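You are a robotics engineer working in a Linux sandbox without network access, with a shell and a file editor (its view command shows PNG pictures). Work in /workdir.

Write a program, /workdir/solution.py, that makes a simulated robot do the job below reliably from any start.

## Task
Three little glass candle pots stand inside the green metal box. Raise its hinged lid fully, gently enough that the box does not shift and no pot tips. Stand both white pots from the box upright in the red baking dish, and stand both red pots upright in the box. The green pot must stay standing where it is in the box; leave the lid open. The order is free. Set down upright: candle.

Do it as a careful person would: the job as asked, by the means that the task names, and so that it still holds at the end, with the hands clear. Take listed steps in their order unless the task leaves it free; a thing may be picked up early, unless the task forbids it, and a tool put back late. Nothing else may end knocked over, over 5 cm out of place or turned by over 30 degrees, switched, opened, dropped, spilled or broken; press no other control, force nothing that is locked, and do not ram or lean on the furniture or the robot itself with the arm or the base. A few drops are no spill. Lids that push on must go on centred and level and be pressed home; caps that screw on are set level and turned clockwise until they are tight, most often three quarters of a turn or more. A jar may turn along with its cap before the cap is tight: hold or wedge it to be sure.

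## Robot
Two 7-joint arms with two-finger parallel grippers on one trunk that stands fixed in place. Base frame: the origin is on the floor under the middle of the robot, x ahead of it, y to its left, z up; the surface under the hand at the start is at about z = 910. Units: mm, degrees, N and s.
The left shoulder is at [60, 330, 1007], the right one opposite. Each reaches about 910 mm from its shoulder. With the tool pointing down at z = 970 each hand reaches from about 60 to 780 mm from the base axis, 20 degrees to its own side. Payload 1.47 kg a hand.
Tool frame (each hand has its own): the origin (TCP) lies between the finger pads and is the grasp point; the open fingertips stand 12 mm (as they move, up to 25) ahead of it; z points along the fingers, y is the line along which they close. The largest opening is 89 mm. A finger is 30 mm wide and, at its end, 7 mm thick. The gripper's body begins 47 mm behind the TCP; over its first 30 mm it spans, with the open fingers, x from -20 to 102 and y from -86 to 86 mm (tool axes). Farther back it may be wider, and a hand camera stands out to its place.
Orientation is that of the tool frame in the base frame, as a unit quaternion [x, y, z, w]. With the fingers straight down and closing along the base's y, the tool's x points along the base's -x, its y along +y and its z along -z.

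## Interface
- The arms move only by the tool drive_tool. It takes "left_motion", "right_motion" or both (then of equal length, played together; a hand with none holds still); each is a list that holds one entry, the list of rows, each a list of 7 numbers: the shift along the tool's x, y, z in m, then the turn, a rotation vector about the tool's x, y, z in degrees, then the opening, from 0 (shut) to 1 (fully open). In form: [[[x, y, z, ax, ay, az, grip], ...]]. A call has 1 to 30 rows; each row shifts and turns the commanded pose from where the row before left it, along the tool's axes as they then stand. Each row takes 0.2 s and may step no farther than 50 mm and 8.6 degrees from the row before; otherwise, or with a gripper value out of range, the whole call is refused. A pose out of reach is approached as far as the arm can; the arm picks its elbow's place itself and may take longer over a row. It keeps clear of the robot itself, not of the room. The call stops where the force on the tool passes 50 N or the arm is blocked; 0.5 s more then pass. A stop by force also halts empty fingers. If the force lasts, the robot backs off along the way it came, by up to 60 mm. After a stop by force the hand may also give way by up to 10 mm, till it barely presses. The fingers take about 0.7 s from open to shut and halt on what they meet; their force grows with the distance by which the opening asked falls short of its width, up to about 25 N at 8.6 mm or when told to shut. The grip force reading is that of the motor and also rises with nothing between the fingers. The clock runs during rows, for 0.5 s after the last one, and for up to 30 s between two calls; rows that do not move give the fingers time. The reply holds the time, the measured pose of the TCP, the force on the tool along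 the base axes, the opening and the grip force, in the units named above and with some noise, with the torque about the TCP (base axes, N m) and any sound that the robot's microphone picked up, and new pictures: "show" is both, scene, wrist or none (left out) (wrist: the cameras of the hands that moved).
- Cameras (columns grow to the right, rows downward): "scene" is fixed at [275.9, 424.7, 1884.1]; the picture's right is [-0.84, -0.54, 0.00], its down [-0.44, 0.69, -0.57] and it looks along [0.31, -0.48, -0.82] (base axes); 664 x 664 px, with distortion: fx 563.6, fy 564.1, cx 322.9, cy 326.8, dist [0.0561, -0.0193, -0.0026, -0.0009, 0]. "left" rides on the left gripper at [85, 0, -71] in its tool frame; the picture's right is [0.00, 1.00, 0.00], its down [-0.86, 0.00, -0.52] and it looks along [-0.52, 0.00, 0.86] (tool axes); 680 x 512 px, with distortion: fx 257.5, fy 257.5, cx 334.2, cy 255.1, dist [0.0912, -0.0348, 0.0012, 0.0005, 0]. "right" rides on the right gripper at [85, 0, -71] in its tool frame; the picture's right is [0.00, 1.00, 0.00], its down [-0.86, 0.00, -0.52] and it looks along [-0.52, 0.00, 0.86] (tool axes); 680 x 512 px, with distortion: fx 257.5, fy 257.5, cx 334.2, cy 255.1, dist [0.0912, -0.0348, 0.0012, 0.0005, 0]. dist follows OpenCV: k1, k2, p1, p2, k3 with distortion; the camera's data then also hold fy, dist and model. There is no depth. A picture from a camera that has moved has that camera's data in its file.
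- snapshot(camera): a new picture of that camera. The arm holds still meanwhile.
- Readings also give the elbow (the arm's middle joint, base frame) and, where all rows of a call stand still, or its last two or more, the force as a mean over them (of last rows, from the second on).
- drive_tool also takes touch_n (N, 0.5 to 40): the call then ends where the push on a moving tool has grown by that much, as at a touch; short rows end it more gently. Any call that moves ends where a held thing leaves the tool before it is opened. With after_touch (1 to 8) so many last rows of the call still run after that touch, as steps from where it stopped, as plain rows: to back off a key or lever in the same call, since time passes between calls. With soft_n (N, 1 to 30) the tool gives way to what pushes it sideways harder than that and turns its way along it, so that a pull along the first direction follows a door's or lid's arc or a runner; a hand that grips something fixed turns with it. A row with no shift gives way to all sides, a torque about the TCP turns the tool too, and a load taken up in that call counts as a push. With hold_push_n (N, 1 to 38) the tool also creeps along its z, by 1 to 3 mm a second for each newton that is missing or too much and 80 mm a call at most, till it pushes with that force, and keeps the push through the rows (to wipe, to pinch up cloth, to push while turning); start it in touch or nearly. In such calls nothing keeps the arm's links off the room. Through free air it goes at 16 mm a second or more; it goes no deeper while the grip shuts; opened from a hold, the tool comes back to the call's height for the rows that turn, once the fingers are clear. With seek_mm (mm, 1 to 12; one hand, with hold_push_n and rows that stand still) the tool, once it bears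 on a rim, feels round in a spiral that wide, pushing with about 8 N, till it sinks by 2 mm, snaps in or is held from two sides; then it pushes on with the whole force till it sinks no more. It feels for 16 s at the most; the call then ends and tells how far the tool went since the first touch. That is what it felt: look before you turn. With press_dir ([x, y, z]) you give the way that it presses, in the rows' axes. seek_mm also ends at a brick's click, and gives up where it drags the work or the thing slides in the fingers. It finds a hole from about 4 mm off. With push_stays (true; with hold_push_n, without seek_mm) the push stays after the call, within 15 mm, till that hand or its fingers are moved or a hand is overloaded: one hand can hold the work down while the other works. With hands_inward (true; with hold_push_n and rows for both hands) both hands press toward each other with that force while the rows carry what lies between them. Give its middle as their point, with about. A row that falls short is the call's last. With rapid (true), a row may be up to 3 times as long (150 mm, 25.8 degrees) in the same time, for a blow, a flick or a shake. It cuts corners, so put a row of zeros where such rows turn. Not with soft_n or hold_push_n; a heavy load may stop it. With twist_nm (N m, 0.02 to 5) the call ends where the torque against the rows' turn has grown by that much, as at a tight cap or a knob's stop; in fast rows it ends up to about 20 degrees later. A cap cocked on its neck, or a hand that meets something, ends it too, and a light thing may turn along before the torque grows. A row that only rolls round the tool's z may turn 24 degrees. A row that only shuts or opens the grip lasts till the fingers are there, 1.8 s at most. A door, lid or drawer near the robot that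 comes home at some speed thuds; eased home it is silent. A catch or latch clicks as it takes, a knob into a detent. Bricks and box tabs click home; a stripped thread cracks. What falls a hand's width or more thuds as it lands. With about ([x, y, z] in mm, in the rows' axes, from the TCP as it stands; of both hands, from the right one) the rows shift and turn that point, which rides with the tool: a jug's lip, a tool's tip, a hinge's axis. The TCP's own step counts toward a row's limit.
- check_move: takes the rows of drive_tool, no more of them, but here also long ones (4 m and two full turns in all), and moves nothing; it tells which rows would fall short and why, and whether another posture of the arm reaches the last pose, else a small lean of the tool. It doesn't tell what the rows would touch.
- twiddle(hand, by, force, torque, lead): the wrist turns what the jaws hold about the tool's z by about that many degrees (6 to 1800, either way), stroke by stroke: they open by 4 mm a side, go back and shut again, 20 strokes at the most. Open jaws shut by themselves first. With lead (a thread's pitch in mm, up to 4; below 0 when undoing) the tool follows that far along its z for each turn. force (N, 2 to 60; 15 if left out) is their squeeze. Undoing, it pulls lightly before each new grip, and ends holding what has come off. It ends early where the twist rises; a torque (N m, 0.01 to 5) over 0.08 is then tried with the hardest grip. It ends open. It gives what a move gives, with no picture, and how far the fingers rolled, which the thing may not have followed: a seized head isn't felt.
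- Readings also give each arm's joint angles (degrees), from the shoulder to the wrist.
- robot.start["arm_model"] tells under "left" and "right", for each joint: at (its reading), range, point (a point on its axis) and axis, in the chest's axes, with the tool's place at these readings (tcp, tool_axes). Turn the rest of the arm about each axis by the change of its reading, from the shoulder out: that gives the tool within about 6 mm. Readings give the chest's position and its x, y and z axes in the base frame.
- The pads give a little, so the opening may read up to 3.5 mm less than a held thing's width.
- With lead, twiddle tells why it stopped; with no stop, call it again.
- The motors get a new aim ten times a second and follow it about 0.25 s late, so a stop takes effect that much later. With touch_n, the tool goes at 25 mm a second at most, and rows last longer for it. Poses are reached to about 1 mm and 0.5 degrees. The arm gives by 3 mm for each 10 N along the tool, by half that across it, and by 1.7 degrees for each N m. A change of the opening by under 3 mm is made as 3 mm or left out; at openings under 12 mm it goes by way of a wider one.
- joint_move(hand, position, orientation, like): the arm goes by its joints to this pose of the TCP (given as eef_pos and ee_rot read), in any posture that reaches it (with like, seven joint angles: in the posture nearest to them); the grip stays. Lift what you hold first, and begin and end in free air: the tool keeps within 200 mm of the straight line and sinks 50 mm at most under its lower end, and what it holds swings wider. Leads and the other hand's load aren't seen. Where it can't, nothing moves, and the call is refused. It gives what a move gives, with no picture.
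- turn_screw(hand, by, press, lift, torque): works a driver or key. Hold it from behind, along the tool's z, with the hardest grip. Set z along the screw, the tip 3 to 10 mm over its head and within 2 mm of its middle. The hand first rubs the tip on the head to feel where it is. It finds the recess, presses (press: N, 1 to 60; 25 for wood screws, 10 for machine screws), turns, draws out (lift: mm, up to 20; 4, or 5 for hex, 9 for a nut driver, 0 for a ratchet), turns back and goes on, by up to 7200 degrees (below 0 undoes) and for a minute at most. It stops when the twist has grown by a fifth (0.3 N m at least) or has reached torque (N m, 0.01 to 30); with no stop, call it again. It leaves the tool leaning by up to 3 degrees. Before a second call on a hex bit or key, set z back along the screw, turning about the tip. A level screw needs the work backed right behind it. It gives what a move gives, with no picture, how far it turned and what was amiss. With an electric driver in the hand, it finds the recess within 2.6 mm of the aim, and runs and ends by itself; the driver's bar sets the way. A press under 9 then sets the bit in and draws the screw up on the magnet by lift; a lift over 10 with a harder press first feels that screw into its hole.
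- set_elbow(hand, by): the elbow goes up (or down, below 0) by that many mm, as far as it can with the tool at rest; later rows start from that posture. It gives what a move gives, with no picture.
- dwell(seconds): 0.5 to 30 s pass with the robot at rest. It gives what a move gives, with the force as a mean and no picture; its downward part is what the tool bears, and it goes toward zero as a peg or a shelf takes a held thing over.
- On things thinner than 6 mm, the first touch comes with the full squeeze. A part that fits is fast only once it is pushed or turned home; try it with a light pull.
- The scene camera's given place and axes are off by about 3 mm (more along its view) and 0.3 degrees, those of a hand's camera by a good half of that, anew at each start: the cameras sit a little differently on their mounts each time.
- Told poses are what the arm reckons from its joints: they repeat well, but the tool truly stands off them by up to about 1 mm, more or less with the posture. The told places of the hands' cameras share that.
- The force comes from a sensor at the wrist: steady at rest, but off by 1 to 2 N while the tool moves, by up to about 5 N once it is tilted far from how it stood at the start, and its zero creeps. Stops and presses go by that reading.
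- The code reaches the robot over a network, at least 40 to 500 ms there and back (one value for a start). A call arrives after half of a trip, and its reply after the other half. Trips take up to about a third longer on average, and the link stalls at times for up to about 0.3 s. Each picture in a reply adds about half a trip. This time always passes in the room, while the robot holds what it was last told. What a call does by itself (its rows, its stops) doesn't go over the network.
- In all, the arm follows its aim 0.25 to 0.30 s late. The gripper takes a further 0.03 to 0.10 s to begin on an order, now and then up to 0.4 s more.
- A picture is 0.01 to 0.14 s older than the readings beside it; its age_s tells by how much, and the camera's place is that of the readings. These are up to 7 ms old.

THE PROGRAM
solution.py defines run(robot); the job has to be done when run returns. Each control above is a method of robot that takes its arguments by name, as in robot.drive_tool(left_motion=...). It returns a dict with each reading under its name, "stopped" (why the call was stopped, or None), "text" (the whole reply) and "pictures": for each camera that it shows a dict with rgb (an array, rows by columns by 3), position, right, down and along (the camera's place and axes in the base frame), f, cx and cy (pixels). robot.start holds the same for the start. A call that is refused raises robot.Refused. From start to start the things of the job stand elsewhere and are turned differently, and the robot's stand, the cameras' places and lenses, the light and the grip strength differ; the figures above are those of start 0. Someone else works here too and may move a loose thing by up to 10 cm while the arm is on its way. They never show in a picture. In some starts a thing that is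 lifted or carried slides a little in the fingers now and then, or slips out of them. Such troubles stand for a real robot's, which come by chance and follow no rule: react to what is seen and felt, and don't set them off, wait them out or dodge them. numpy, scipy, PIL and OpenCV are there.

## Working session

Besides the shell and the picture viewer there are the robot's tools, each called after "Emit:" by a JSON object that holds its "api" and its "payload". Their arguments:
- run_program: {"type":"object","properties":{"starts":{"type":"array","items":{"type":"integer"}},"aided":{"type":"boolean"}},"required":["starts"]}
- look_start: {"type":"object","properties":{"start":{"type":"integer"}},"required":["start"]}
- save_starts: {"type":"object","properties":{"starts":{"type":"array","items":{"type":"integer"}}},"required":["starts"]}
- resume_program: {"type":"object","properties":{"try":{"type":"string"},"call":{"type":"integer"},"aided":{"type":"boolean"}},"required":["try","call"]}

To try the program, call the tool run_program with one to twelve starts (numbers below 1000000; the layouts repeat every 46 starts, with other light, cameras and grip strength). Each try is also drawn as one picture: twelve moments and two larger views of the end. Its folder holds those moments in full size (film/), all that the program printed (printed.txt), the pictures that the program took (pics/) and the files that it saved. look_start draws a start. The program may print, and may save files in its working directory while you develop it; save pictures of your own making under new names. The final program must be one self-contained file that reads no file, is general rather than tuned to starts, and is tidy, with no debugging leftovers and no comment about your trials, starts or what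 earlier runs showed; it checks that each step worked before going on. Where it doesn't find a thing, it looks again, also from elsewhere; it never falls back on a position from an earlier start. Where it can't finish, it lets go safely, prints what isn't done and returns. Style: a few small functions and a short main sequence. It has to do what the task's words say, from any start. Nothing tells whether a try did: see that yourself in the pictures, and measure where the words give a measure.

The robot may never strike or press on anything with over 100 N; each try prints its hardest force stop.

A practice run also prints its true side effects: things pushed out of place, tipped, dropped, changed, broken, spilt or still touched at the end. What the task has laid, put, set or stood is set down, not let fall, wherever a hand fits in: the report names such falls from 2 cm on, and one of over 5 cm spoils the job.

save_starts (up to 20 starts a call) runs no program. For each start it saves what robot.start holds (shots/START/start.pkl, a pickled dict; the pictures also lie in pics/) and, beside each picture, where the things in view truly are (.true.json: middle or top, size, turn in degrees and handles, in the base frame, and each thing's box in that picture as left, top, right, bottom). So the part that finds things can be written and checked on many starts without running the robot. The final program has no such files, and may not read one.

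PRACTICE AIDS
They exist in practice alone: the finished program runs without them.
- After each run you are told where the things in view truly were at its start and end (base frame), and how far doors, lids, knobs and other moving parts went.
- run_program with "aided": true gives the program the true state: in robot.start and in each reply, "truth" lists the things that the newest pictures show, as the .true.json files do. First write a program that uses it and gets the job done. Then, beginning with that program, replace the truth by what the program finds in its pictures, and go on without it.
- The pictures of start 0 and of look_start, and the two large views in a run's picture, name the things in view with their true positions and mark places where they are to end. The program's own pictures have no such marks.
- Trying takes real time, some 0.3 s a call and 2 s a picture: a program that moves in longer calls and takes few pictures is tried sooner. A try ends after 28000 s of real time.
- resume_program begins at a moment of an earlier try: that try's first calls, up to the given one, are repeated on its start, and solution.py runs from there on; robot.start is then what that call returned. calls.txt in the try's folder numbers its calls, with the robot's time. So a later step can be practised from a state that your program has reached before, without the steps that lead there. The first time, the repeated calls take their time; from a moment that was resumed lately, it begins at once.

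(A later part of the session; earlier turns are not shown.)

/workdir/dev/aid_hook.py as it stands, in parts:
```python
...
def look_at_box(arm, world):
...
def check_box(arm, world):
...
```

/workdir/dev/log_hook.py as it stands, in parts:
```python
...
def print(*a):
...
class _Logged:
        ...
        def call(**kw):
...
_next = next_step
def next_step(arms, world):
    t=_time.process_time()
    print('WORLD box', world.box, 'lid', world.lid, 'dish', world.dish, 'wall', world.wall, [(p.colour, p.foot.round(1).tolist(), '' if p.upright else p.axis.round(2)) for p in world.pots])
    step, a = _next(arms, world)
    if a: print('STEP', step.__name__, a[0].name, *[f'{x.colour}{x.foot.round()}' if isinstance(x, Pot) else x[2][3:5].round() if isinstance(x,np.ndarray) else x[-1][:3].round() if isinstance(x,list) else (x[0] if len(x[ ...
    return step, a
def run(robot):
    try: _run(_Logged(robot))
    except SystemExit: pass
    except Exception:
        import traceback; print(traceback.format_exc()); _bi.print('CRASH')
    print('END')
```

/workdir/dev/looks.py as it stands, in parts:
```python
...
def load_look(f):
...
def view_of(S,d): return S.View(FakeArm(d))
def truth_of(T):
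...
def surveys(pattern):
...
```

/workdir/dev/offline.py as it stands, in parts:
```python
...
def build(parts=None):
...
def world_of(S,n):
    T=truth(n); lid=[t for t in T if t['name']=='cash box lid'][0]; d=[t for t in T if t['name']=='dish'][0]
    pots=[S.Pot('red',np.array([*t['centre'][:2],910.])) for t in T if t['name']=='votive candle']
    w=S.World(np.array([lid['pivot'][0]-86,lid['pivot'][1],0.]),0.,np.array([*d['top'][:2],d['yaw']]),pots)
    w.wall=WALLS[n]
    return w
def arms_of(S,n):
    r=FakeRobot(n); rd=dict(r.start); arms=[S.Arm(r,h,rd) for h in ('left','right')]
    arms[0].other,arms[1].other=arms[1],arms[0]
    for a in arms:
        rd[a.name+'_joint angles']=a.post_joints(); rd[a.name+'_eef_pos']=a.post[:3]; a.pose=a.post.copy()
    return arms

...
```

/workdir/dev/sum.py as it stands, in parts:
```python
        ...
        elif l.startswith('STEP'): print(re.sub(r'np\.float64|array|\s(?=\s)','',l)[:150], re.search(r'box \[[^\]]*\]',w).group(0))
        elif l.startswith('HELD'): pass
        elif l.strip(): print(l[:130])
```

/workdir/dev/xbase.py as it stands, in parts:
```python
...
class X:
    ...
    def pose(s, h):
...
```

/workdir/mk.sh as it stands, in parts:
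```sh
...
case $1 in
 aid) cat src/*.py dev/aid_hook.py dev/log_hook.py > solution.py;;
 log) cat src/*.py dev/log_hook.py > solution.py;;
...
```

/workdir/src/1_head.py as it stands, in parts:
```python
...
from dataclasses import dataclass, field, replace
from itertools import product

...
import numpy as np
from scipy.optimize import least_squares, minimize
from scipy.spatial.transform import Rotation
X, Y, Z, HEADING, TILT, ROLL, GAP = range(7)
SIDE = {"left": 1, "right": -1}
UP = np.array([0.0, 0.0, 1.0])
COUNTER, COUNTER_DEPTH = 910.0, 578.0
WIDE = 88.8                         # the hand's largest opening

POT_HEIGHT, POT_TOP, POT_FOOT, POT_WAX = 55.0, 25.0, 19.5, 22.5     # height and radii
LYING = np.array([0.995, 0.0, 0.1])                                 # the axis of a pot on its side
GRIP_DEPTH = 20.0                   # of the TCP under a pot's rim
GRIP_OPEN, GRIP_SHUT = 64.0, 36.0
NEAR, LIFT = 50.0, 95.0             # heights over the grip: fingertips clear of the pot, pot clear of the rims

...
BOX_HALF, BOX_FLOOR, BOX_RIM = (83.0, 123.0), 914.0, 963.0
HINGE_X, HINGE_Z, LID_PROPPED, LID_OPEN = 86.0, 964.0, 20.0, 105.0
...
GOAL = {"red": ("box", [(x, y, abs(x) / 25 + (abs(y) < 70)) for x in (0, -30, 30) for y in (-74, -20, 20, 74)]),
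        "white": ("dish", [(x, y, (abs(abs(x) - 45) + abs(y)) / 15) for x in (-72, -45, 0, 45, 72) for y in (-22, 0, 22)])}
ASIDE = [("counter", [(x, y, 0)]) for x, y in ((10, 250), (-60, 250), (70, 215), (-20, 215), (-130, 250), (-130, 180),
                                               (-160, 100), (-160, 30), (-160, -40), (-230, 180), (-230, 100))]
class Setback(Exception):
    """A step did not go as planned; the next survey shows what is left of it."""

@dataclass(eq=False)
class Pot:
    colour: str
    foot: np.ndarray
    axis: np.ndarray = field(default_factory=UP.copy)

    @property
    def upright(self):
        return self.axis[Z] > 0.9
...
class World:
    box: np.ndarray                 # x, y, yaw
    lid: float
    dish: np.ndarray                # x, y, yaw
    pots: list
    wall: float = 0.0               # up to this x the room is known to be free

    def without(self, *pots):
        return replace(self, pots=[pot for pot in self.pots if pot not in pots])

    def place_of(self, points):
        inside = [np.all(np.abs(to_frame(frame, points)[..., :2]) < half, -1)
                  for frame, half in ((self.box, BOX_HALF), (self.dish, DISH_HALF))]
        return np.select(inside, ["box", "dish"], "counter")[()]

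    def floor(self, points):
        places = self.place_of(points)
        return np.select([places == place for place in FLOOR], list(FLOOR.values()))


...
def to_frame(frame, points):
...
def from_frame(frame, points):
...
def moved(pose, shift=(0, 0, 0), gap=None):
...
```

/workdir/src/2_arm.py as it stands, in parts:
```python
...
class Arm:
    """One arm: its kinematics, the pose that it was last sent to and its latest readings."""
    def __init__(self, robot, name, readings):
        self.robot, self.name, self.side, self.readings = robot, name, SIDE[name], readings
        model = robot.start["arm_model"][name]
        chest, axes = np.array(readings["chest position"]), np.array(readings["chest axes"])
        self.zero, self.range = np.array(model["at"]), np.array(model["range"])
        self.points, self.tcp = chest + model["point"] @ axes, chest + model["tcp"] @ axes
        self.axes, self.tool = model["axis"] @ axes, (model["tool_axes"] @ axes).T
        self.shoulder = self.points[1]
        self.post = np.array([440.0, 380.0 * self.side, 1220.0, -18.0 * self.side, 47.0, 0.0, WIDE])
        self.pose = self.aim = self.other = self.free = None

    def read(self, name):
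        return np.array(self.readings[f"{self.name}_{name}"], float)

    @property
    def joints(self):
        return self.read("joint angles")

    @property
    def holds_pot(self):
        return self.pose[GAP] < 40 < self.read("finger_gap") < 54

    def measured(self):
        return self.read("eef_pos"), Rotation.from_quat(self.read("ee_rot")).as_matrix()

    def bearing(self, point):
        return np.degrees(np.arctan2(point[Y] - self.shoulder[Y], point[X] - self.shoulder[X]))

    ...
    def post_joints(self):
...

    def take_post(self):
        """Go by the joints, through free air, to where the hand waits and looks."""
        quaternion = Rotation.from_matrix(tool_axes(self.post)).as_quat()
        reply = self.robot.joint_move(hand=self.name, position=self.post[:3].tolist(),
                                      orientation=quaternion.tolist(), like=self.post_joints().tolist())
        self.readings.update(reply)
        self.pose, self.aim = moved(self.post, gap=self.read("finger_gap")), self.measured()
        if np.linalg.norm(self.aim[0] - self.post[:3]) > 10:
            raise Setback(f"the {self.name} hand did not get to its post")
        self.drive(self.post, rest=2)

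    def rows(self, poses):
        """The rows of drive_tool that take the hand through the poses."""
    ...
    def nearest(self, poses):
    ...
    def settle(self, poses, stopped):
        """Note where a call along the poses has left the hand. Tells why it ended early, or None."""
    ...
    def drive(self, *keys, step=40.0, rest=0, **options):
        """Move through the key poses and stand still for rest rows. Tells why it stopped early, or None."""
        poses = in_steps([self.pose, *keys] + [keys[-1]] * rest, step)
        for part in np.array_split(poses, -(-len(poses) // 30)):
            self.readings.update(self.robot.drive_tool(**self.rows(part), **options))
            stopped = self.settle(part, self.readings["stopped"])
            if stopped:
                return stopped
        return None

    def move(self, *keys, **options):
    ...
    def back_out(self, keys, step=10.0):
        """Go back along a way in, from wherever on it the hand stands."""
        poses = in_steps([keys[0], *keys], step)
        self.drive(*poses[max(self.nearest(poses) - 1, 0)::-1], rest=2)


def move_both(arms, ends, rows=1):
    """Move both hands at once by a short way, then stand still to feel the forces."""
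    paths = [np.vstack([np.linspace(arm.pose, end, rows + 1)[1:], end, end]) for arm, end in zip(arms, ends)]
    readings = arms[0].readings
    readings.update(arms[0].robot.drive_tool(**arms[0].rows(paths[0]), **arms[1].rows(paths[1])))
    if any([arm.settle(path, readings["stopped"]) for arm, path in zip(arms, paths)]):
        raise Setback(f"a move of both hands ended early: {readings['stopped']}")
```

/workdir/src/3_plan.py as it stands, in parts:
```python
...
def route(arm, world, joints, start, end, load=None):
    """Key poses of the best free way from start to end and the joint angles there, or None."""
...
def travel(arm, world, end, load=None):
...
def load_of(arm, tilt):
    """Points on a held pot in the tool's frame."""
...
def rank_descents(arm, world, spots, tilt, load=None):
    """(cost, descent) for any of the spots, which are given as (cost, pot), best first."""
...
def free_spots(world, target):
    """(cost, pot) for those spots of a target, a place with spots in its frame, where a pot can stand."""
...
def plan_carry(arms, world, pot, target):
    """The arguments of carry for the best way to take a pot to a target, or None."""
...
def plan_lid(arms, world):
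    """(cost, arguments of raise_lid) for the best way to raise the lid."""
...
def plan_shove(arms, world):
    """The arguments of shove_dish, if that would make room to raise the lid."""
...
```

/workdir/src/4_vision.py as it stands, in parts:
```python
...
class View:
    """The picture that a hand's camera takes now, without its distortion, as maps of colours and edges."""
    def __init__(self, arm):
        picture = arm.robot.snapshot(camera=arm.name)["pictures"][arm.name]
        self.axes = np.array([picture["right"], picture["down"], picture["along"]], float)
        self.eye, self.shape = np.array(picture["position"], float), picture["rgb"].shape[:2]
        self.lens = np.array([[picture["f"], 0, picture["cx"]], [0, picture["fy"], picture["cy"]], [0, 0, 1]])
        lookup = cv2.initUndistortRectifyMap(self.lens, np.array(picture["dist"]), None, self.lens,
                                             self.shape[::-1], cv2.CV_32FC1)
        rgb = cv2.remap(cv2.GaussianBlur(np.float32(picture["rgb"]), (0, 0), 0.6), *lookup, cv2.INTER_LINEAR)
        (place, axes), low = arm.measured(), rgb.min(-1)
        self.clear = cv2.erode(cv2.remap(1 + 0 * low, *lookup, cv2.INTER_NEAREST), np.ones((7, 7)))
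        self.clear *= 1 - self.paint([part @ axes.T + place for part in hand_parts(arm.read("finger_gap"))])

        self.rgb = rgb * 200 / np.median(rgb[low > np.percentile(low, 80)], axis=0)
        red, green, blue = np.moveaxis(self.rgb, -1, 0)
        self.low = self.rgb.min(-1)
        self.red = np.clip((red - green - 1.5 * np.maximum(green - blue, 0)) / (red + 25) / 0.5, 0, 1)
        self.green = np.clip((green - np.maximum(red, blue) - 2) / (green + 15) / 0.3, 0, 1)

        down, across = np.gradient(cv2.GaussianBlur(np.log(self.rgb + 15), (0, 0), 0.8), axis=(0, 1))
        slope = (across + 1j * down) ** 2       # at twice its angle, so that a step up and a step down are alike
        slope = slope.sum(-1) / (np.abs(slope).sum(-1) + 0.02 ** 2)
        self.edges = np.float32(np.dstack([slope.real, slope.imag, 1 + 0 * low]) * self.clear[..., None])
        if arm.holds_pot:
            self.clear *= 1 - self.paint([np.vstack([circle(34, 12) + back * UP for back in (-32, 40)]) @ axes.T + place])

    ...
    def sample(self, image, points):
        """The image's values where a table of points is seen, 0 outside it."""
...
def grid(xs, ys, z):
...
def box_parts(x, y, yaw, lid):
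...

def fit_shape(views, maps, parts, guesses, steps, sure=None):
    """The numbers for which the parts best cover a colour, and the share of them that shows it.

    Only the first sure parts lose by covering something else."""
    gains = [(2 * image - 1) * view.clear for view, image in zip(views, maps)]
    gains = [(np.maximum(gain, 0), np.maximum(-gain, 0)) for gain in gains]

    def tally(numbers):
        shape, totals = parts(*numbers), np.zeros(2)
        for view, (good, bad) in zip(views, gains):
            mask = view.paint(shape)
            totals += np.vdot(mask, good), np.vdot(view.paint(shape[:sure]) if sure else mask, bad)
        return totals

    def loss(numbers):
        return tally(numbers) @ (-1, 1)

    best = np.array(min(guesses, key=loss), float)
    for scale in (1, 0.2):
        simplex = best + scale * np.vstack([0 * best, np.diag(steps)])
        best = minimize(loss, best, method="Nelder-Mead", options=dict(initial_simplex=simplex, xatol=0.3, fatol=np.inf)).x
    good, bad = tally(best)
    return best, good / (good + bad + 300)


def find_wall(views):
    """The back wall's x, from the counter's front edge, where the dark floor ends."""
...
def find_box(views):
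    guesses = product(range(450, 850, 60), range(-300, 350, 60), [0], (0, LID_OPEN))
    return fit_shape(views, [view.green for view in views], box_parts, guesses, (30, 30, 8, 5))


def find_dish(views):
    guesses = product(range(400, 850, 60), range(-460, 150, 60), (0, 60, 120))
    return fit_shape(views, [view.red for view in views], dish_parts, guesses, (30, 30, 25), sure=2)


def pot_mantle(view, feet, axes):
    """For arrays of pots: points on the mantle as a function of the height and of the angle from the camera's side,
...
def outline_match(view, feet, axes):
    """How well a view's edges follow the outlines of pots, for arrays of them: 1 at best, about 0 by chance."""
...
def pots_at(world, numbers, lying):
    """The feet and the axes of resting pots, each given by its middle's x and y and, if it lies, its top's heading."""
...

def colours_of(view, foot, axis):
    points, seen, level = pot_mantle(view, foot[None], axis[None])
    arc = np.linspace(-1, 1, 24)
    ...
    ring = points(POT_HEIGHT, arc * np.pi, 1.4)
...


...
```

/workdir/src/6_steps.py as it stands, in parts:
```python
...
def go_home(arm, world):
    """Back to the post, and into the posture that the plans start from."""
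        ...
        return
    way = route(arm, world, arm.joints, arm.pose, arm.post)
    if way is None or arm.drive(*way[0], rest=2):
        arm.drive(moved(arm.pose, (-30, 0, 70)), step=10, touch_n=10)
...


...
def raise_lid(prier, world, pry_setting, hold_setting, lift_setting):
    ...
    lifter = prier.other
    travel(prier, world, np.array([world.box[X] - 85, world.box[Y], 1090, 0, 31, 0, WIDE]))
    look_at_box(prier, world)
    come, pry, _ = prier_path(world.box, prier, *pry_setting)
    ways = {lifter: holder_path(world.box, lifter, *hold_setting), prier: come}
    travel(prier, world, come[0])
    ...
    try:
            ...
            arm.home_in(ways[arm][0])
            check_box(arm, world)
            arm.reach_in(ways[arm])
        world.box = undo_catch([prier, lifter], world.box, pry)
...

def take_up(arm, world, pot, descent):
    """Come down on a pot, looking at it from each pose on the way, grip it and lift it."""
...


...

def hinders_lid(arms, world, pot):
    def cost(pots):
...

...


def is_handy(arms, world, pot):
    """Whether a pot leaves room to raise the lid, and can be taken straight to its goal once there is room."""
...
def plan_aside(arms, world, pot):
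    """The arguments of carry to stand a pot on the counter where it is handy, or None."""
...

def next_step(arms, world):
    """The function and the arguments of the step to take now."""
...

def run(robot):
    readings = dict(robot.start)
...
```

View /workdir/pics/m1.png

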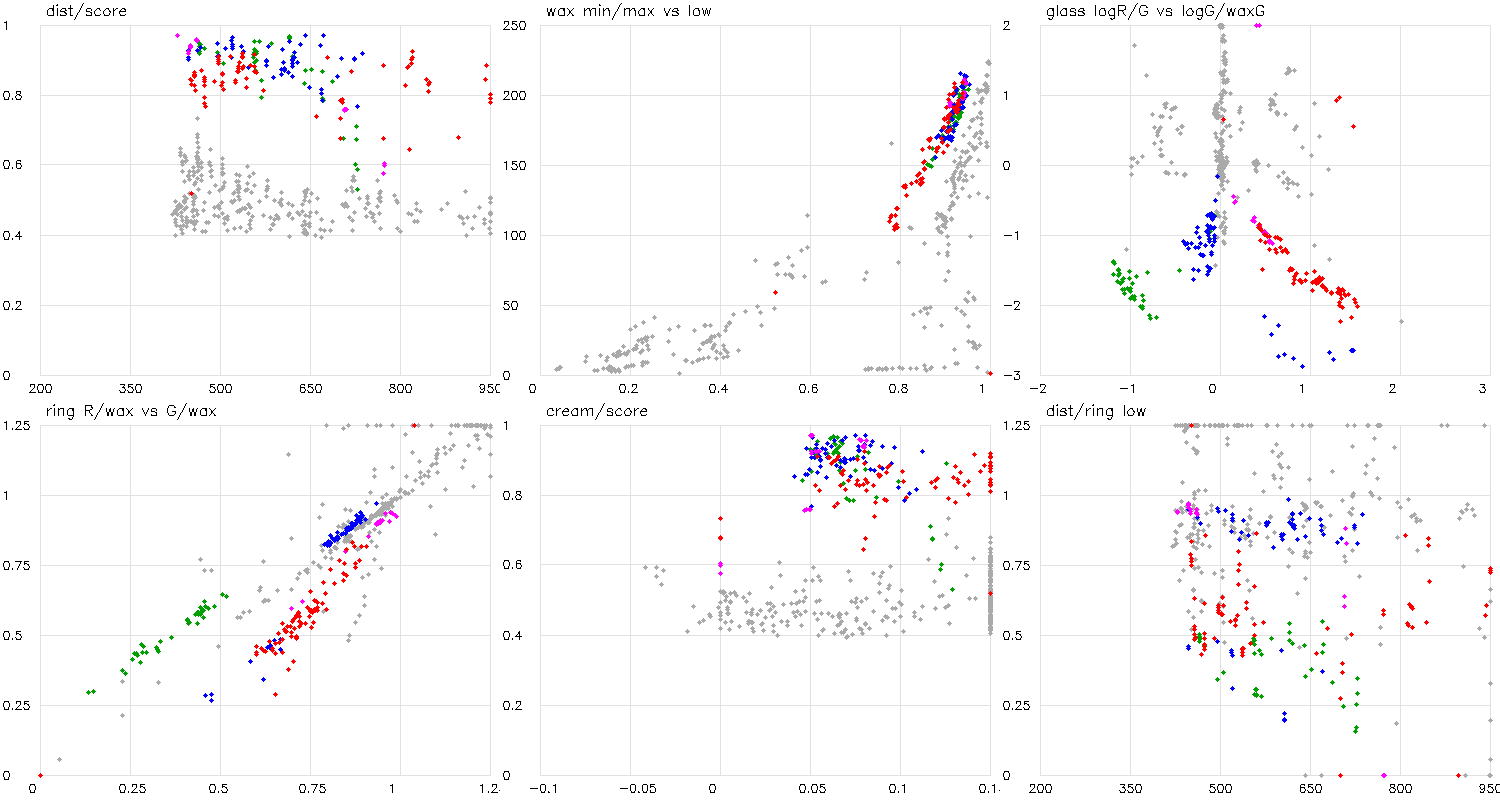

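```bash
cd /workdir; cat > dev/p6.py <<'E'
import sys; sys.path.insert(0,'dev')
from offline import *; from looks import *
S=build(); np.set_printoptions(precision=1,suppress=True,linewidth=200)
rng=np.random.default_rng(0)
for pat in sys.argv[2:]:
 for dd in sorted(glob.glob(f'runs/{pat}')):
  T={}
  for f in sorted(glob.glob(f'{dd}/look*.pkl')):
    d=load_look(f); T.update(truth_of(d['truth']))
    if sys.argv[1] not in d['tag']: continue
    v=view_of(S,d); tcp=np.array(d['readings'][d['cam']+'_eef_pos']); w=S.World(T['box'][:3],T['box'][3],T['dish'],[])
    if sys.argv[1]=='look_at_box':
        b,q=S.fit_shape([v],[v.green],lambda x,y,yaw:S.box_parts(x,y,yaw,0),[T['box'][:3]+(5,-5,1)],(10,10,3)); print(f[9:-4],b-T['box'][:3],f'{q:.2f}')
    else:
        pl=w.place_of(tcp)
        if pl=='counter' or tcp[2]<970: continue
        fr=w.box if pl=='box' else w.dish; o=''
        for off in ((3,-3,1),(40,30,0),(-50,-40,0)):
            if pl=='box': b,q=S.fit_shape([v],[v.green],lambda x,y,yaw:S.box_parts(x,y,yaw,105),[fr+off],(10,10,3))
            else: b,q=S.fit_shape([v],[v.red],S.dish_parts,[fr+off],(10,10,3),sure=2)
            o+=f' | {(S.from_frame(b,S.to_frame(fr,tcp))-tcp)[:2]} {q:.2f}'
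        print(f[9:-4],pl,int(tcp[2]),o)
E
OMP_NUM_THREADS=1 python dev/p6.py look_at_box '02[456]*' | awk '{printf "%s%s", $0, (NR%3?"   |  ":"\n")}'; echo; OMP_NUM_THREADS=1 python dev/p6.py look_at_place '025*' 020_start2 021_start2
```

```text
start20/look003 [-1.2  2.4 -0.2] 0.97   |  start5/look003 [ 0.7 -0.3 -0.1] 0.97   |  start5/look007 [ 0.9 -0.3 -0.1] 0.97
start5/look011 [ 0.5 -0.2 -0.4] 0.97   |  start5/look015 [ 0.8 -0.5 -0.3] 0.97   |  start5/look019 [ 0.3 -0.2 -0.3] 0.97
start5/look023 [ 0.6 -0.  -0. ] 0.97   |  start5/look027 [ 0.1 -0.2 -0. ] 0.97   |  start5/look031 [ 0.4 -0.1 -0.1] 0.97
start5/look035 [ 0.9 -0.3 -0.3] 0.97   |  start5/look039 [ 0.1  0.  -0.4] 0.97   |  start5/look043 [ 0.8 -1.   0.1] 0.97
start5/look047 [ 0.5 -0.1  0.2] 0.97   |  start14/look011 [ 0.9 -1.5 -0.3] 0.97   |  start18/look003 [2.3 0.4 0.2] 0.97
start18/look008 [2.3 1.  0.1] 0.97   |  start20/look003 [-1.7  2.  -0.2] 0.97   |  start20/look010 [-0.4  2.8 -0.1] 0.97
start20/look017 [-1.2  2.  -0. ] 0.97   |  start20/look022 [-1.2  1.9  0. ] 0.97   |  start20/look031 [-0.2  2.8 -0.1] 0.97
start20/look036 [ 0.8 -1.7  0. ] 0.96   |  start20/look041 [-0.8  2.4 -0.3] 0.97   |  start5/look005 [ 0.6 -0.4  0. ] 0.97
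start5/look010 [ 95.7 -38.8   7.9] 0.89   |  start5/look015 [ 95.5 -40.    7.6] 0.90   |  start5/look020 [  7.1 -11.6   2.5] 0.75
start5/look025 [ 93.8 -41.1   7.1] 0.90   |  start5/look030 [ 93.1 -42.4   6.4] 0.90   |  start5/look035 [  5.2 -12.    1.8] 0.76
start5/look040 [  5.2 -12.6   1.7] 0.76   |  start5/look045 [  5.  -12.4   1.6] 0.76   |  start5/look050 [  7.2 -11.7   3.3] 0.76
start5/look055 [ 94.8 -46.6   8.1] 0.91   |  start18/look003 [2.2 0.3 0.1] 0.97   |  start20/look003 [-1.6  2.  -0.1] 0.97
start21/look003 [ 1.6 -0.3  0.3] 0.97   |  start5/look005 [ 0.8 -0.6 -0.1] 0.97   |  
start18/look016 dish 1045  | [-3.   6.5] 0.99 | [-3.3  6.5] 0.99 | [-2.7  5.9] 0.99
start18/look017 dish 1000  | [0.6 1.6] 0.99 | [-14.9  20.1] 0.99 | [ 22.1 -24.2] 0.99
start18/look024 dish 1045  | [ 1.4 -0.7] 0.95 | [ 1.4 -0.7] 0.95 | [ 1.4 -0.6] 0.95
start18/look025 dish 1001  | [ 1.5 -0.8] 0.96 | [ 1.4 -0.8] 0.96 | [ 1.4 -0.8] 0.96
start18/look032 box 1045  | [3.3 8.4] 0.97 | [ 4.5 16.8] 0.97 | [ 3.9 12.6] 0.97
start18/look033 box 1000  | [2.9 8.2] 0.94 | [ 8.1 43.6] 0.94 | [ -1.1 -19. ] 0.94
start18/look040 box 1045  | [ 1.3 -0.9] 0.99 | [ 1.2 -0.7] 0.99 | [ 1.2 -0.9] 0.99
start18/look041 box 1000  | [0.9 2.7] 0.98 | [0.7 2.4] 0.97 | [0.7 2.3] 0.97
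start20/look049 dish 1041  | [0.8 3.6] 0.98 | [0.7 3.9] 0.98 | [0.7 3.9] 0.98
start20/look050 dish 996  | [0.8 3.9] 0.98 | [0.7 3.7] 0.98 | [0.7 4. ] 0.98
start2/look016 dish 1045  | [0.5 0.6] 0.98 | [0.5 0.5] 0.98 | [0.4 0.6] 0.98
start2/look020 dish 1045  | [-1.3  1.5] 0.91 | [-1.3  1.6] 0.91 | [-1.4  1.5] 0.91
start2/look024 box 1044  | [-1.2  8.9] 0.96 | [-1.1 13.9] 0.96 | [-1.3 -4.3] 0.96
start2/look031 box 1042  | [-0.9  1.1] 0.99 | [-0.8  1.2] 0.99 | [-0.7  1.1] 0.99
```

```bash
cd /workdir; python - <<'E'
s=open('src/4_vision.py').read()
s=s.replace('''def fit_shape(views, maps, parts, guesses, steps, sure=None):
    """The numbers for which the parts best cover a colour, and the share of them that shows it.

    Only the first sure parts lose by covering something else."""''','''def fit_shape(views, maps, parts, guesses, steps, sure=None, stay=0.0):
    """The numbers for which the parts best cover a colour, and the share of them that shows it.

    Only the first sure parts lose by covering something else. Each step from the first guess costs stay pixels."""''')
s=s.replace('''        return tally(numbers) @ (-1, 1)
''','''        return tally(numbers) @ (-1, 1) + stay * np.linalg.norm(np.subtract(numbers, guesses[0]) / steps)
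''')
s=s.replace("guesses = product(range(450, 850, 60), range(-300, 350, 60), [0], (0, LID_OPEN))","guesses = list(product(range(450, 850, 60), range(-300, 350, 60), [0], (0, LID_OPEN)))")
s=s.replace("guesses = product(range(400, 850, 60), range(-460, 150, 60), (0, 60, 120))","guesses = list(product(range(400, 850, 60), range(-460, 460, 60), (0, 60, 120)))")
i=s.index("def colours_of")
s=s[:i]+'''def colour_of(view, world, foot, axis):
    """The colour of the pot with this outline, or None if what is seen there does not look like a pot."""
    points, seen, level = pot_mantle(view, foot[None], axis[None])

    def shade(angle, *bands):
        arcs = [points(height, np.linspace(-1, 1, 24) * angle, inset) for height, inset in bands]
        return np.median(view.sample(view.rgb, np.hstack(arcs))[0], 0) + 3

    glass = shade(0.7 * seen, (30, 0), (42, 0))
    if axis[Z] < 0.9:
        return "red" if glass[0] > 2 * glass[1] else "white" if glass.min() > max(60, glass.max() / 2) else None
    wax = shade(np.pi, (POT_HEIGHT, 8), (POT_HEIGHT, 15))
    red, green, _ = shade(np.pi, (POT_HEIGHT, 1.4)) / wax
    if wax.min() < max(15, 0.65 * wax.max()):
        return None
    if red < min(0.65, green - 0.04):
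        return "green"
    if world.place_of(foot) == "dish":
        return "white" if green > 0.7 else "red"
    return "red" if red > green + 0.07 or glass[0] > 1.35 * glass[1] else "white"


def sight_pots(view, world, low, high, lying, count):
    """(match, pot) for the best few outlines of pots that have their middles between the corners low and high."""
    def match(numbers):
        return np.concatenate([outline_match(view, *pots_at(world, part, lying))
                               for part in np.array_split(numbers, len(numbers) // 5000 + 1)])

    step = np.clip(np.linalg.norm(view.eye - [*np.add(low, high) / 2, COUNTER]) / 110, 1.5, 4 + lying)
    spots = grid(*(np.arange(a, b + step, step) for a, b in zip(low, high)), 0.0)
    spots = spots[view.sample(view.clear, spots + (COUNTER + 45) * UP) > 0]
    numbers = np.vstack([spots + heading * UP for heading in (range(0, 360, 15) if lying else [0])])
    nudges = np.array(list(product((-1, 0, 1), (-1, 0, 1), (-2, 0, 2) if lying else [0])))
    scores, found = match(numbers) if len(numbers) else np.zeros(1), []
    while len(found) < count and scores.max() > 0.3:
        best = numbers[scores.argmax()]
        scores[np.linalg.norm((numbers - best)[:, :2], axis=1) < 25] = 0
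        for size in (2, 2, 1, 1, 0.5, 0.5):
            best = (best + size * nudges)[match(best + size * nudges).argmax()]
        (foot,), (axis,) = pots_at(world, best[None], lying)
        found.append((match(best[None])[0], Pot(colour_of(view, world, foot, axis), foot, axis)))
    return found
'''
s=s.replace('''        self.eye, self.shape = np.array(picture["position"], float), picture["rgb"].shape[:2]
''','''        self.eye, self.shape, self.sighted = np.array(picture["position"], float), picture["rgb"].shape[:2], {}
''')
open('src/4_vision.py','w').write(s)

open('src/5_look.py','w').write('''

# ---------------------------------------------------------------- looking

def make_out(views, held):
    """The world as the views show it, or None without the box or the dish."""
    (box, box_share), (dish, dish_share) = find_box(views), find_dish(views)
    if min(box_share, dish_share) < 0.7:
        return None
    lid = 0.0 if box[3] < 10 else LID_OPEN if box[3] > 92 else box[3]
    world = World(box[:3], lid, dish, [], find_wall(views[:2]), ["red", "red"] + ["white", "white", "green"] * (lid > 0))
    for colour in held:
        world.unseen.remove(colour)
    corners = (world.wall - COUNTER_DEPTH, -560), (world.wall - POT_FOOT, 600)
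    for lying in (False, True):
        sightings = []
        for view in views if world.unseen else ():
            if lying not in view.sighted:
                view.sighted[lying] = sight_pots(view, world, *corners, lying, 12)
            sightings += [(match - np.linalg.norm(view.eye - pot.foot) / 1500, pot)
                          for match, pot in view.sighted[lying] if match > 0.7]
        for _, pot in sorted(sightings, key=lambda sighting: -sighting[0]):
            if pot.colour in world.unseen and all(np.linalg.norm(pot.middle - other.middle) > 40 for other in world.pots):
                world.unseen.remove(pot.colour)
                world.pots.append(pot)
    return world


def survey(arms):
    """What is where, as seen from the posts, and from the lookouts too for as long as something is missing."""
    views, held = [View(arm) for arm in arms], [arm.held.colour for arm in arms if arm.holds_pot]
    world = make_out(views, held)
    for lookout, arm in product(LOOKOUTS, arms):
        if (world is None or world.unseen) and not arm.holds_pot:
            arm.drive(np.array([lookout[X], lookout[Y] * arm.side, *lookout[Z:], 0, WIDE]), rest=2)
            views.append(View(arm))
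            arm.drive(arm.post, rest=2)
            world = make_out(views, held)
    if world is None:
        raise Setback("the box or the dish is nowhere to be seen")
    return world


def look_at_place(arm, world, place, point):
    """Correct where the box or the dish stands by a look from close by. Tells how far that shifts a point of it."""
    view, before = View(arm), getattr(world, place)
    if place == "box":
        after, share = fit_shape([view], [view.green], partial(box_parts, lid=world.lid), [before], (10, 10, 4), stay=1000)
    else:
        after, share = fit_shape([view], [view.red], dish_parts, [before], (10, 10, 4), sure=2, stay=1000)
    shift = from_frame(after, to_frame(before, point)) - point
    if share < 0.8 or np.linalg.norm(shift) > 12:
        raise Setback(f"the {place} is not where it was")
    setattr(world, place, after)
    return shift


def look_at_pot(arm, world, pot, reach):
    """The pot as it is seen from close by, within reach of where it was."""
    corners = pot.middle[:2] - reach, pot.middle[:2] + reach
    for match, seen in sight_pots(View(arm), world, *corners, not pot.upright, 1):
        if match > 0.55 and seen.colour == pot.colour and seen.axis @ pot.axis > 0.94:
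            return seen
    raise Setback(f"the {pot.colour} pot is not where it was")
''')

s=open('src/1_head.py').read()
s=s.replace("from itertools import product","from functools import partial\nfrom itertools import product").replace("import least_squares, minimize","import minimize")
s=s.replace('''    @property
    def turn(self):''','''    @property
    def middle(self):
        return self.foot + self.axis * POT_HEIGHT / 2

    @property
    def turn(self):''')
s=s.replace('''    wall: float = 0.0               # up to this x the room is known to be free
''','''    wall: float                     # the back wall's x
    unseen: list                    # the colours of the pots that were not found
''')
s=s.replace('''WIDE = 88.8                         # the hand's largest opening
''','''WIDE = 88.8                         # the hand's largest opening
ROUNDS = 20

# Where the left hand waits and looks, and where it looks from when something is missing: x, y, z, heading, tilt.
POST = (330, 330, 1280, -20, 42)
LOOKOUTS = ((470, 150, 1210, 0, 24), (320, 170, 1210, 0, 24), (600, 170, 1210, 0, 28))
''')
s=s.replace('''@dataclass
class World:''','''@dataclass
class Grip:
    colour: str
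    tilt: float                     # of the fingers from the held pot's axis


@dataclass
class World:''')
open('src/1_head.py','w').write(s)

s=open('src/2_arm.py').read()
s=s.replace('''        self.post = np.array([440.0, 380.0 * self.side, 1220.0, -18.0 * self.side, 47.0, 0.0, WIDE])
        self.pose = self.aim = self.other = self.free = None
''','''        self.pose, self.aim, self.other, self.free, self.held = self.mirrored(POST), None, None, None, None

    def mirrored(self, station, gap=WIDE):
        return np.array([*np.multiply(station, (1, self.side, 1, self.side, 1)), 0, gap], float)
''')
s=s.replace('''    def measured(self):''','''    @property
    def post(self):
        return self.mirrored(POST, GRIP_SHUT if self.holds_pot else WIDE)

    def measured(self):''')
s=s.replace('''        reply = self.robot.joint_move(hand=self.name, position=self.post[:3].tolist(),
                                      orientation=quaternion.tolist(), like=self.post_joints().tolist())
        self.readings.update(reply)
        self.pose, self.aim = moved(self.post, gap=self.read("finger_gap")), self.measured()
''','''        self.call(self.robot.joint_move, hand=self.name, position=self.post[:3].tolist(),
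                  orientation=quaternion.tolist(), like=self.post_joints().tolist())
        self.pose, self.aim = moved(self.post, gap=self.pose[GAP]), self.measured()
''')
s=s.replace('''    def take_post(self):''','''    def call(self, control, **arguments):
        try:
            self.readings.update(control(**arguments))
        except self.robot.Refused as refusal:
            self.aim = self.measured()
            raise Setback(f"a move was refused: {refusal}") from refusal

    def take_post(self):''')
s=s.replace("self.readings.update(self.robot.drive_tool(**self.rows(part), **options))","self.call(self.robot.drive_tool, **self.rows(part), **options)")
s=s.replace("        self.drive(*poses[max(self.nearest(poses) - 1, 0)::-1], rest=2)","        return self.drive(*poses[max(self.nearest(poses) - 1, 0)::-1], rest=2)")
s=s.replace('''    readings = arms[0].readings
    readings.update(arms[0].robot.drive_tool(**arms[0].rows(paths[0]), **arms[1].rows(paths[1])))
    if any([arm.settle(path, readings["stopped"]) for arm, path in zip(arms, paths)]):
        raise Setback(f"a move of both hands ended early: {readings['stopped']}")''','''    arms[0].call(arms[0].robot.drive_tool, **arms[0].rows(paths[0]), **arms[1].rows(paths[1]))
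    stopped = arms[0].readings["stopped"]
    if any([arm.settle(path, stopped) for arm, path in zip(arms, paths)]):
        raise Setback(f"a move of both hands ended early: {stopped}")''')
open('src/2_arm.py','w').write(s)
s=open('src/5_look.py').read()
s=s.replace("arm.drive(np.array([lookout[X], lookout[Y] * arm.side, *lookout[Z:], 0, WIDE]), rest=2)","arm.drive(arm.mirrored(lookout), rest=2)")
open('src/5_look.py','w').write(s)

s=open('src/6_steps.py').read()
s=s.replace('''    way = route(arm, world, arm.joints, arm.pose, arm.post)
''','''    way = route(arm, world, arm.joints, arm.pose, arm.post, load_of(arm, arm.held.tilt) if arm.holds_pot else None)
''')
s=s.replace('''    travel(prier, world, np.array([world.box[X] - 85, world.box[Y], 1090, 0, 31, 0, WIDE]))
    look_at_box(prier, world)
''','''    travel(prier, world, np.array([world.box[X] - 85, world.box[Y], 1090, 0, 31, 0, WIDE]))
    prier.move(prier.pose, rest=2)
    look_at_place(prier, world, "box", from_frame(world.box, BOX_RIM * UP))
''').replace("            check_box(arm, world)\n","")
i=s.index("def take_up"); j=s.index("def hinders_lid")
s=s[:i]+'''def rise(arm, descent):
    """Go back up a way down: with the pot if the fingers hold it, else with the fingers open."""
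    for _ in range(2):
        gap = GRIP_SHUT if arm.holds_pot else GRIP_OPEN
        if gap != arm.pose[GAP]:
            arm.drive(moved(arm.pose, gap=gap), step=6, rest=2)
        if not arm.back_out(moved(descent, gap=gap)):
            return


def take_up(arm, world, pot, tilt, descent):
    """Come down on a pot, looking at it from each pose on the way, grip it and lift it."""
    travel(arm, world, descent[0])
    world.pots.remove(pot)
    try:
        for stage, reach in enumerate((12, 8, 5)):
            arm.move(descent[stage], step=6, touch_n=5, rest=2)
            before, pot = pot, look_at_pot(arm, world, pot, reach)
            descent, arm.aim = moved(descent, pot.middle - before.middle), arm.measured()
            descent[:, HEADING] += np.degrees(np.arcsin(np.cross(before.axis, pot.axis)[Z]))
            arm.move(descent[stage], rest=1)
        arm.held = Grip(pot.colour, tilt)
        arm.move(moved(arm.pose, gap=GRIP_SHUT), step=6, rest=3)
    finally:
        rise(arm, descent)
    if not arm.holds_pot:
        raise Setback(f"the {pot.colour} pot is not in the fingers")


def way_down(arm, world, targets):
    """The place and the descent to the best free spot of the first target that the held pot can be taken to."""
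    load = load_of(arm, arm.held.tilt)
    for target in targets:
        spots = free_spots(world, target)
        for _, descent in rank_descents(arm, world, spots, arm.held.tilt, load)[:10] if spots else ():
            descent = moved(descent, gap=GRIP_SHUT)
            if route(arm, world, arm.joints, arm.pose, descent[0], load):
                return target[0], descent
    raise Setback(f"no free spot for the {arm.held.colour} pot")


def set_down(arm, world, target):
    """Carry the held pot over a free spot, lower it until it stands, and let go."""
    place, descent = way_down(arm, world, [target] + ASIDE + list(GOAL.values()))
    travel(arm, world, descent[0], load_of(arm, arm.held.tilt))
    try:
        for stage in range(2):
            arm.move(descent[stage], step=6, touch_n=5, rest=2)
            if place != "counter":
                descent = moved(descent, look_at_place(arm, world, place, descent[2, :3]))
        touched = arm.drive(descent[1], moved(descent[2], -8 * UP), step=2, touch_n=3)
        if not (arm.holds_pot and touched and arm.pose[Z] < descent[2, Z] + 38):
            raise Setback(f"the {arm.held.colour} pot did not come to stand")
        arm.move(moved(arm.pose, gap=GRIP_OPEN), step=6, rest=2)
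    finally:
        rise(arm, descent)


def carry(arm, world, pot, tilt, descent, target):
    take_up(arm, world, pot, tilt, descent)
    set_down(arm, world, target)


# ---------------------------------------------------------------- the job

def due(world):
    return [pot for pot in world.pots
            if pot.colour in GOAL and not (pot.upright and world.place_of(pot.foot) == GOAL[pot.colour][0])]


'''+s[j:]
i=s.index("def next_step")
s=s[:i]+'''def next_step(arms, world, taken):
    """The function and the arguments of the step to take now, after the steps taken. Without one, no arguments."""
    for arm in arms:
        if arm.holds_pot:
            return set_down, (arm, world, GOAL[arm.held.colour])
    shut, bare = world.lid == 0, replace(world, pots=[])
    if shut and np.isinf(plan_lid(arms, bare)[0]):
        return shove_dish, plan_shove(arms, bare) if taken.count(shove_dish) < 2 else None
    for pot in sorted(due(world), key=lambda pot: (pot.colour != "white", -pot.foot[X])):
        plan = None if shut else plan_carry(arms, world, pot, GOAL[pot.colour])
        if not plan and not is_handy(arms, world, pot):
            plan = plan_aside(arms, world, pot)
        if plan:
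            return carry, plan
    cost, plan = plan_lid(arms, world) if shut else (np.inf, None)
    return raise_lid, plan if np.isfinite(cost) else None


def left_to_do(arms, world):
    return (["the lid is not fully open"] * (world.lid < LID_OPEN)
            + [f"a {pot.colour} pot does not stand in the {GOAL[pot.colour][0]}" for pot in due(world)]
            + [f"a {colour} pot is nowhere to be seen" for colour in world.unseen]
            + [f"a {arm.held.colour} pot is still in the {arm.name} hand" for arm in arms if arm.holds_pot])


def work(arms):
    """Take the steps that are due. Tells what is left."""
    world, taken = survey(arms), []
    while left_to_do(arms, world) and len(taken) < ROUNDS + 4 * any(arm.holds_pot for arm in arms):
        step, arguments = next_step(arms, world, taken)
        if arguments is None:
            break
        taken.append(step)
        try:
            step(*arguments)
        except Setback as setback:
            print(setback)
        for arm in (arguments[0].other, arguments[0]):
            go_home(arm, world)
        world = survey(arms)
    return left_to_do(arms, world)


def run(robot):
    readings = dict(robot.start)
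    arms = [Arm(robot, name, readings) for name in SIDE]
    arms[0].other, arms[1].other = arms[1], arms[0]
    try:
        for arm in arms:
            arm.take_post()
        left = work(arms)
    except Setback as setback:
        left = [str(setback)]
    print("Not done: " + "; ".join(left) if left else "Done.")
'''
open('src/6_steps.py','w').write(s)

s=open('dev/log_hook.py').read()
s=s.replace("def next_step(arms, world):","def next_step(arms, world, taken):").replace("_next(arms, world)","_next(arms, world, taken)")
s=s.replace("'' if p.upright else p.axis.round(2)) for p in world.pots])","'' if p.upright else p.axis.round(2)) for p in world.pots], world.unseen)")
s=s.replace("    print('END')","    print('END'); _bi.print([l for l in open('log.txt').read().splitlines() if not l.startswith(('#','WORLD','STEP','END','SEEN'))])")
s=s.replace("def run(robot):",'''_lap=look_at_pot; _sp=sight_pots
def look_at_pot(arm, world, pot, reach):
    global sight_pots
    def sp(*a):
        r=_sp(*a); print('SEEN',[(round(float(m),2),p.colour,(p.middle-pot.middle).round(1)[:2],round(float(p.axis@pot.axis),2)) for m,p in r]); return r
    sight_pots=sp
    try: return _lap(arm,world,pot,reach)
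    finally: sight_pots=_sp
def run(robot):''')
open('dev/log_hook.py','w').write(s)
s=open('dev/offline.py').read()
s=s.replace("d['yaw']]),pots)","d['yaw']]),pots,0,[])").replace("a.pose=a.post.copy()","a.pose=a.mirrored(S.POST)").replace("        rd[a.name+'_joint angles']=a.post_joints()","        rd[a.name+'_finger_gap']=88.8; rd[a.name+'_joint angles']=a.post_joints()")
open('dev/offline.py','w').write(s)
E
sed -i "s/l.startswith('HELD')/l.startswith(('HELD','SEEN'))/" dev/sum.py
./mk.sh log
cat > dev/p7.py <<'E'
import sys; sys.path.insert(0,'dev')
from offline import *; from looks import *
S=build(); np.set_printoptions(precision=0,suppress=True,linewidth=200)
last=None
for pat in sys.argv[1:]:
  for a,b in surveys(pat):
    T=truth_of(a['truth']+b['truth']); key=(a['file'].split('/')[-2],T['box'][3]>50,len(T['pots']),round(sum(p[1] for p in T['pots'])/50),max([p[3] for p in T['pots']]+[0])>30)
    if key==last: continue
    last=key; t0=time.time(); w=S.make_out([view_of(S,a),view_of(S,b)],[])
    if w is None: print(a['file'][14:-4],'NONE'); continue
    o=''
    for q in w.pots:
        p=min(T['pots'],key=lambda p:np.linalg.norm(p[:2]-q.middle[:2])); e=np.linalg.norm(p[:2]-q.middle[:2])
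        o+=f" {q.colour[0]}{w.place_of(q.foot)[:2]}{'' if q.upright else '~'}{e:.0f}"+('' if (p[3]<30)==q.upright else '!!')
    print(a['file'][14:-4],f'lid {w.lid:.0f}',o,w.unseen or '',f'{time.time()-t0:.0f}s')
E
OMP_NUM_THREADS=1 python dev/p7.py 025_start18 025_start14 020_start2 025_start20 026_start5
```

```text
1199 solution.py
025_start18/look001 lid 0  rco4 rco4  1s
025_start18/look011 lid 105  gbo3 wbo3 wbo2 rco4 rco5  1s
025_start18/look019 lid 105  wdi3 gbo3 wbo3 rco4 rco4  1s
025_start18/look027 lid 105  wdi4 wdi3 gbo3 rco4 rco3  1s
025_start18/look035 lid 105  wdi4 wdi3 rbo3 gbo4 rco3  1s
025_start18/look043 lid 105  wdi3 wdi3 gbo3 rbo3 rbo2  1s
025_start14/look001 lid 0  rco5 rco7  1s
025_start14/look009 lid 0  rco3 rco3  1s
025_start14/look014 lid 105  rco3 gbo7 wbo6 rco5 wbo6  1s
025_start14/look019 lid 105  rco4 gbo6 rco4 wbo6 wbo6  1s
025_start14/look056 lid 105  rco3 gbo6 wbo6 wbo7 rco~9  10s
020_start2/look001 lid 0  rco3 rco7  1s
020_start2/look005 lid 0  rco0 rco1  1s
020_start2/look013 lid 105  wbo1 wbo5 gbo5 rco3 rco1  1s
020_start2/look017 lid 105  wdi2 wbo1 gbo5 rco3 rco1  1s
020_start2/look021 lid 105  wdi2 wdi2 gbo4 rco2 rco1  1s
020_start2/look025 lid 105  wdi2 wdi2 rbo5 gbo2 rco2  1s
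020_start2/look028 lid 105  wdi2 wdi2 rbo5 rco3 gbo2  1s
020_start2/look032 lid 105  wdi2 wdi2 rbo4 rbo1 gbo5  1s
025_start20/look001 lid 0  rco3 rco2  1s
025_start20/look044 lid 105  wbo3 wbo3 rco2 rco3 gbo4  1s
026_start5/look001 lid 0  rco6 ['red'] 9s
026_start5/look008 lid 105  wbo3 gbo4 wbo3 rco5 ['red'] 9s
```

Emit:
{"api": "run_program", "payload": {"starts": [0,2,14,20], "aided": true}}

```text
start 0: the program ran to its end; ended at 277 s after 46 calls; force stops 0; side effects: none; picture: runs/027_start0/film.png
truly, at the start (base frame, mm): cash box lid middle [630.0, 0.0, 986.0], turned to -0.0 degrees (shut 0.0, open 105.0); dish top [509.0, -330.0, 915.0], turned -171.0 degrees; votive candle middle [861.0, 195.0, 937.0], turned 151.0 degrees; votive candle middle [725.0, 281.0, 937.0], turned 115.0 degrees; baking dish middle [509.0, -330.0, 939.0], turned -171.0 degrees
truly, at the end (base frame, mm): cash box lid middle [630.0, 0.0, 986.0], turned to -0.0 degrees (shut 0.0, open 105.0); dish top [509.0, -330.0, 915.0], turned -171.0 degrees; votive candle middle [861.0, 195.0, 937.0], turned 151.0 degrees; votive candle middle [725.0, 281.0, 937.0], turned 115.0 degrees; baking dish middle [509.0, -330.0, 939.0], turned -171.0 degrees
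truly, parts that move: cash box lid turns from 0 (shut) to 105 (open) degrees: -0 at the start, -0 to -0 on the way, -0 at the end
['no free way for the right hand', 'no free way for the right hand', 'no free way for the right hand', 'no free way for the right hand', 'no free way for the right hand', 'no free way for the right hand', 'no free way for the right hand', 'no free way for the right hand', 'no free way for the right hand', 'no free way for the right hand', 'no free way for the right hand', 'no free way for the right hand', 'no free way for the right hand', 'no free way for the right hand', 'no free way for the right hand', 'no free way for the right hand', 'no free way for the right hand', 'no free way for the right hand', 'no free way for the right hand', 'no free way for the right hand', 'Not done: the lid is not fully open; a red pot does not stand in the box; a red pot does not stand in the box']

start 2: the program ran to its end; ended at 299 s after 46 calls; force stops 0; side effects: none; picture: runs/027_start2/film.png
truly, at the start (base frame, mm): cash box lid middle [602.0, 0.0, 986.0], turned to -0.0 degrees (shut 0.0, open 105.0); dish top [542.0, -316.0, 915.0], turned 157.0 degrees; votive candle middle [787.0, 146.0, 937.0], turned -14.0 degrees; votive candle middle [588.0, 374.0, 937.0], turned -13.0 degrees; baking dish middle [542.0, -316.0, 939.0], turned 157.0 degrees; cash box middle [604.0, 0.0, 936.0], turned -90.0 degrees
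truly, at the end (base frame, mm): cash box lid middle [602.0, 0.0, 986.0], turned to -0.0 degrees (shut 0.0, open 105.0); dish top [542.0, -316.0, 915.0], turned 157.0 degrees; votive candle middle [787.0, 146.0, 937.0], turned -14.0 degrees; votive candle middle [588.0, 374.0, 937.0], turned -13.0 degrees; baking dish middle [542.0, -316.0, 939.0], turned 157.0 degrees
truly, parts that move: cash box lid turns from 0 (shut) to 105 (open) degrees: -0 at the start, -0 to -0 on the way, -0 at the end
['no free way for the left hand', 'no free way for the left hand', 'no free way for the left hand', 'no free way for the left hand', 'no free way for the left hand', 'no free way for the left hand', 'no free way for the left hand', 'no free way for the left hand', 'no free way for the left hand', 'no free way for the left hand', 'no free way for the left hand', 'no free way for the left hand', 'no free way for the left hand', 'no free way for the left hand', 'no free way for the left hand', 'no free way for the left hand', 'no free way for the left hand', 'no free way for the left hand', 'no free way for the left hand', 'no free way for the left hand', 'Not done: the lid is not fully open; a red pot does not stand in the box; a red pot does not stand in the box']

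start 14: the program ran to its end; ended at 387 s after 46 calls; force stops 0; side effects: none; picture: runs/027_start14/film.png
truly, at the start (base frame, mm): cash box lid middle [746.0, 50.0, 986.0], turned to -0.0 degrees (shut 0.0, open 105.0); dish top [696.0, -270.0, 915.0], turned -157.0 degrees; votive candle middle [809.0, 392.0, 937.0], turned -105.0 degrees; votive candle middle [602.0, 125.0, 937.0], turned -70.0 degrees
truly, at the end (base frame, mm): cash box lid middle [746.0, 50.0, 986.0], turned to -0.0 degrees (shut 0.0, open 105.0); dish top [696.0, -270.0, 915.0], turned -157.0 degrees; votive candle middle [809.0, 392.0, 937.0], turned -105.0 degrees; votive candle middle [602.0, 125.0, 937.0], turned -70.0 degrees
truly, parts that move: cash box lid turns from 0 (shut) to 105 (open) degrees: -0 at the start, -0 to -0 on the way, -0 at the end
['no free way for the right hand', 'no free way for the right hand', 'no free way for the right hand', 'no free way for the right hand', 'no free way for the right hand', 'no free way for the right hand', 'no free way for the right hand', 'no free way for the right hand', 'no free way for the right hand', 'no free way for the right hand', 'no free way for the right hand', 'no free way for the right hand', 'no free way for the right hand', 'no free way for the right hand', 'no free way for the right hand', 'no free way for the right hand', 'no free way for the right hand', 'no free way for the right hand', 'no free way for the right hand', 'no free way for the right hand', 'Not done: the lid is not fully open; a red pot does not stand in the box; a red pot does not stand in the box']

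start 20: the program ran to its end; ended at 299 s after 46 calls; force stops 0; side effects: none; picture: runs/027_start20/film.png
truly, at the start (base frame, mm): cash box lid middle [700.0, 50.0, 986.0], turned to -0.0 degrees (shut 0.0, open 105.0); dish top [510.0, -86.0, 915.0], turned 86.0 degrees; votive candle middle [703.0, 267.0, 937.0], turned 56.0 degrees; votive candle middle [757.0, 433.0, 937.0], turned -99.0 degrees; baking dish middle [510.0, -86.0, 939.0], turned 86.0 degrees
truly, at the end (base frame, mm): cash box lid middle [700.0, 50.0, 986.0], turned to -0.0 degrees (shut 0.0, open 105.0); dish top [510.0, -86.0, 915.0], turned 86.0 degrees; votive candle middle [703.0, 267.0, 937.0], turned 56.0 degrees; votive candle middle [757.0, 433.0, 937.0], turned -99.0 degrees
truly, parts that move: cash box lid turns from 0 (shut) to 105 (open) degrees: -0 at the start, -0 to -0 on the way, -0 at the end
['no free way for the left hand', 'no free way for the left hand', 'no free way for the left hand', 'no free way for the left hand', 'no free way for the left hand', 'no free way for the left hand', 'no free way for the left hand', 'no free way for the left hand', 'no free way for the left hand', 'no free way for the left hand', 'no free way for the left hand', 'no free way for the left hand', 'no free way for the left hand', 'no free way for the left hand', 'no free way for the left hand', 'no free way for the left hand', 'no free way for the left hand', 'no free way for the left hand', 'no free way for the left hand', 'no free way for the left hand', 'Not done: the lid is not fully open; a red pot does not stand in the box; a red pot does not stand in the box']
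```

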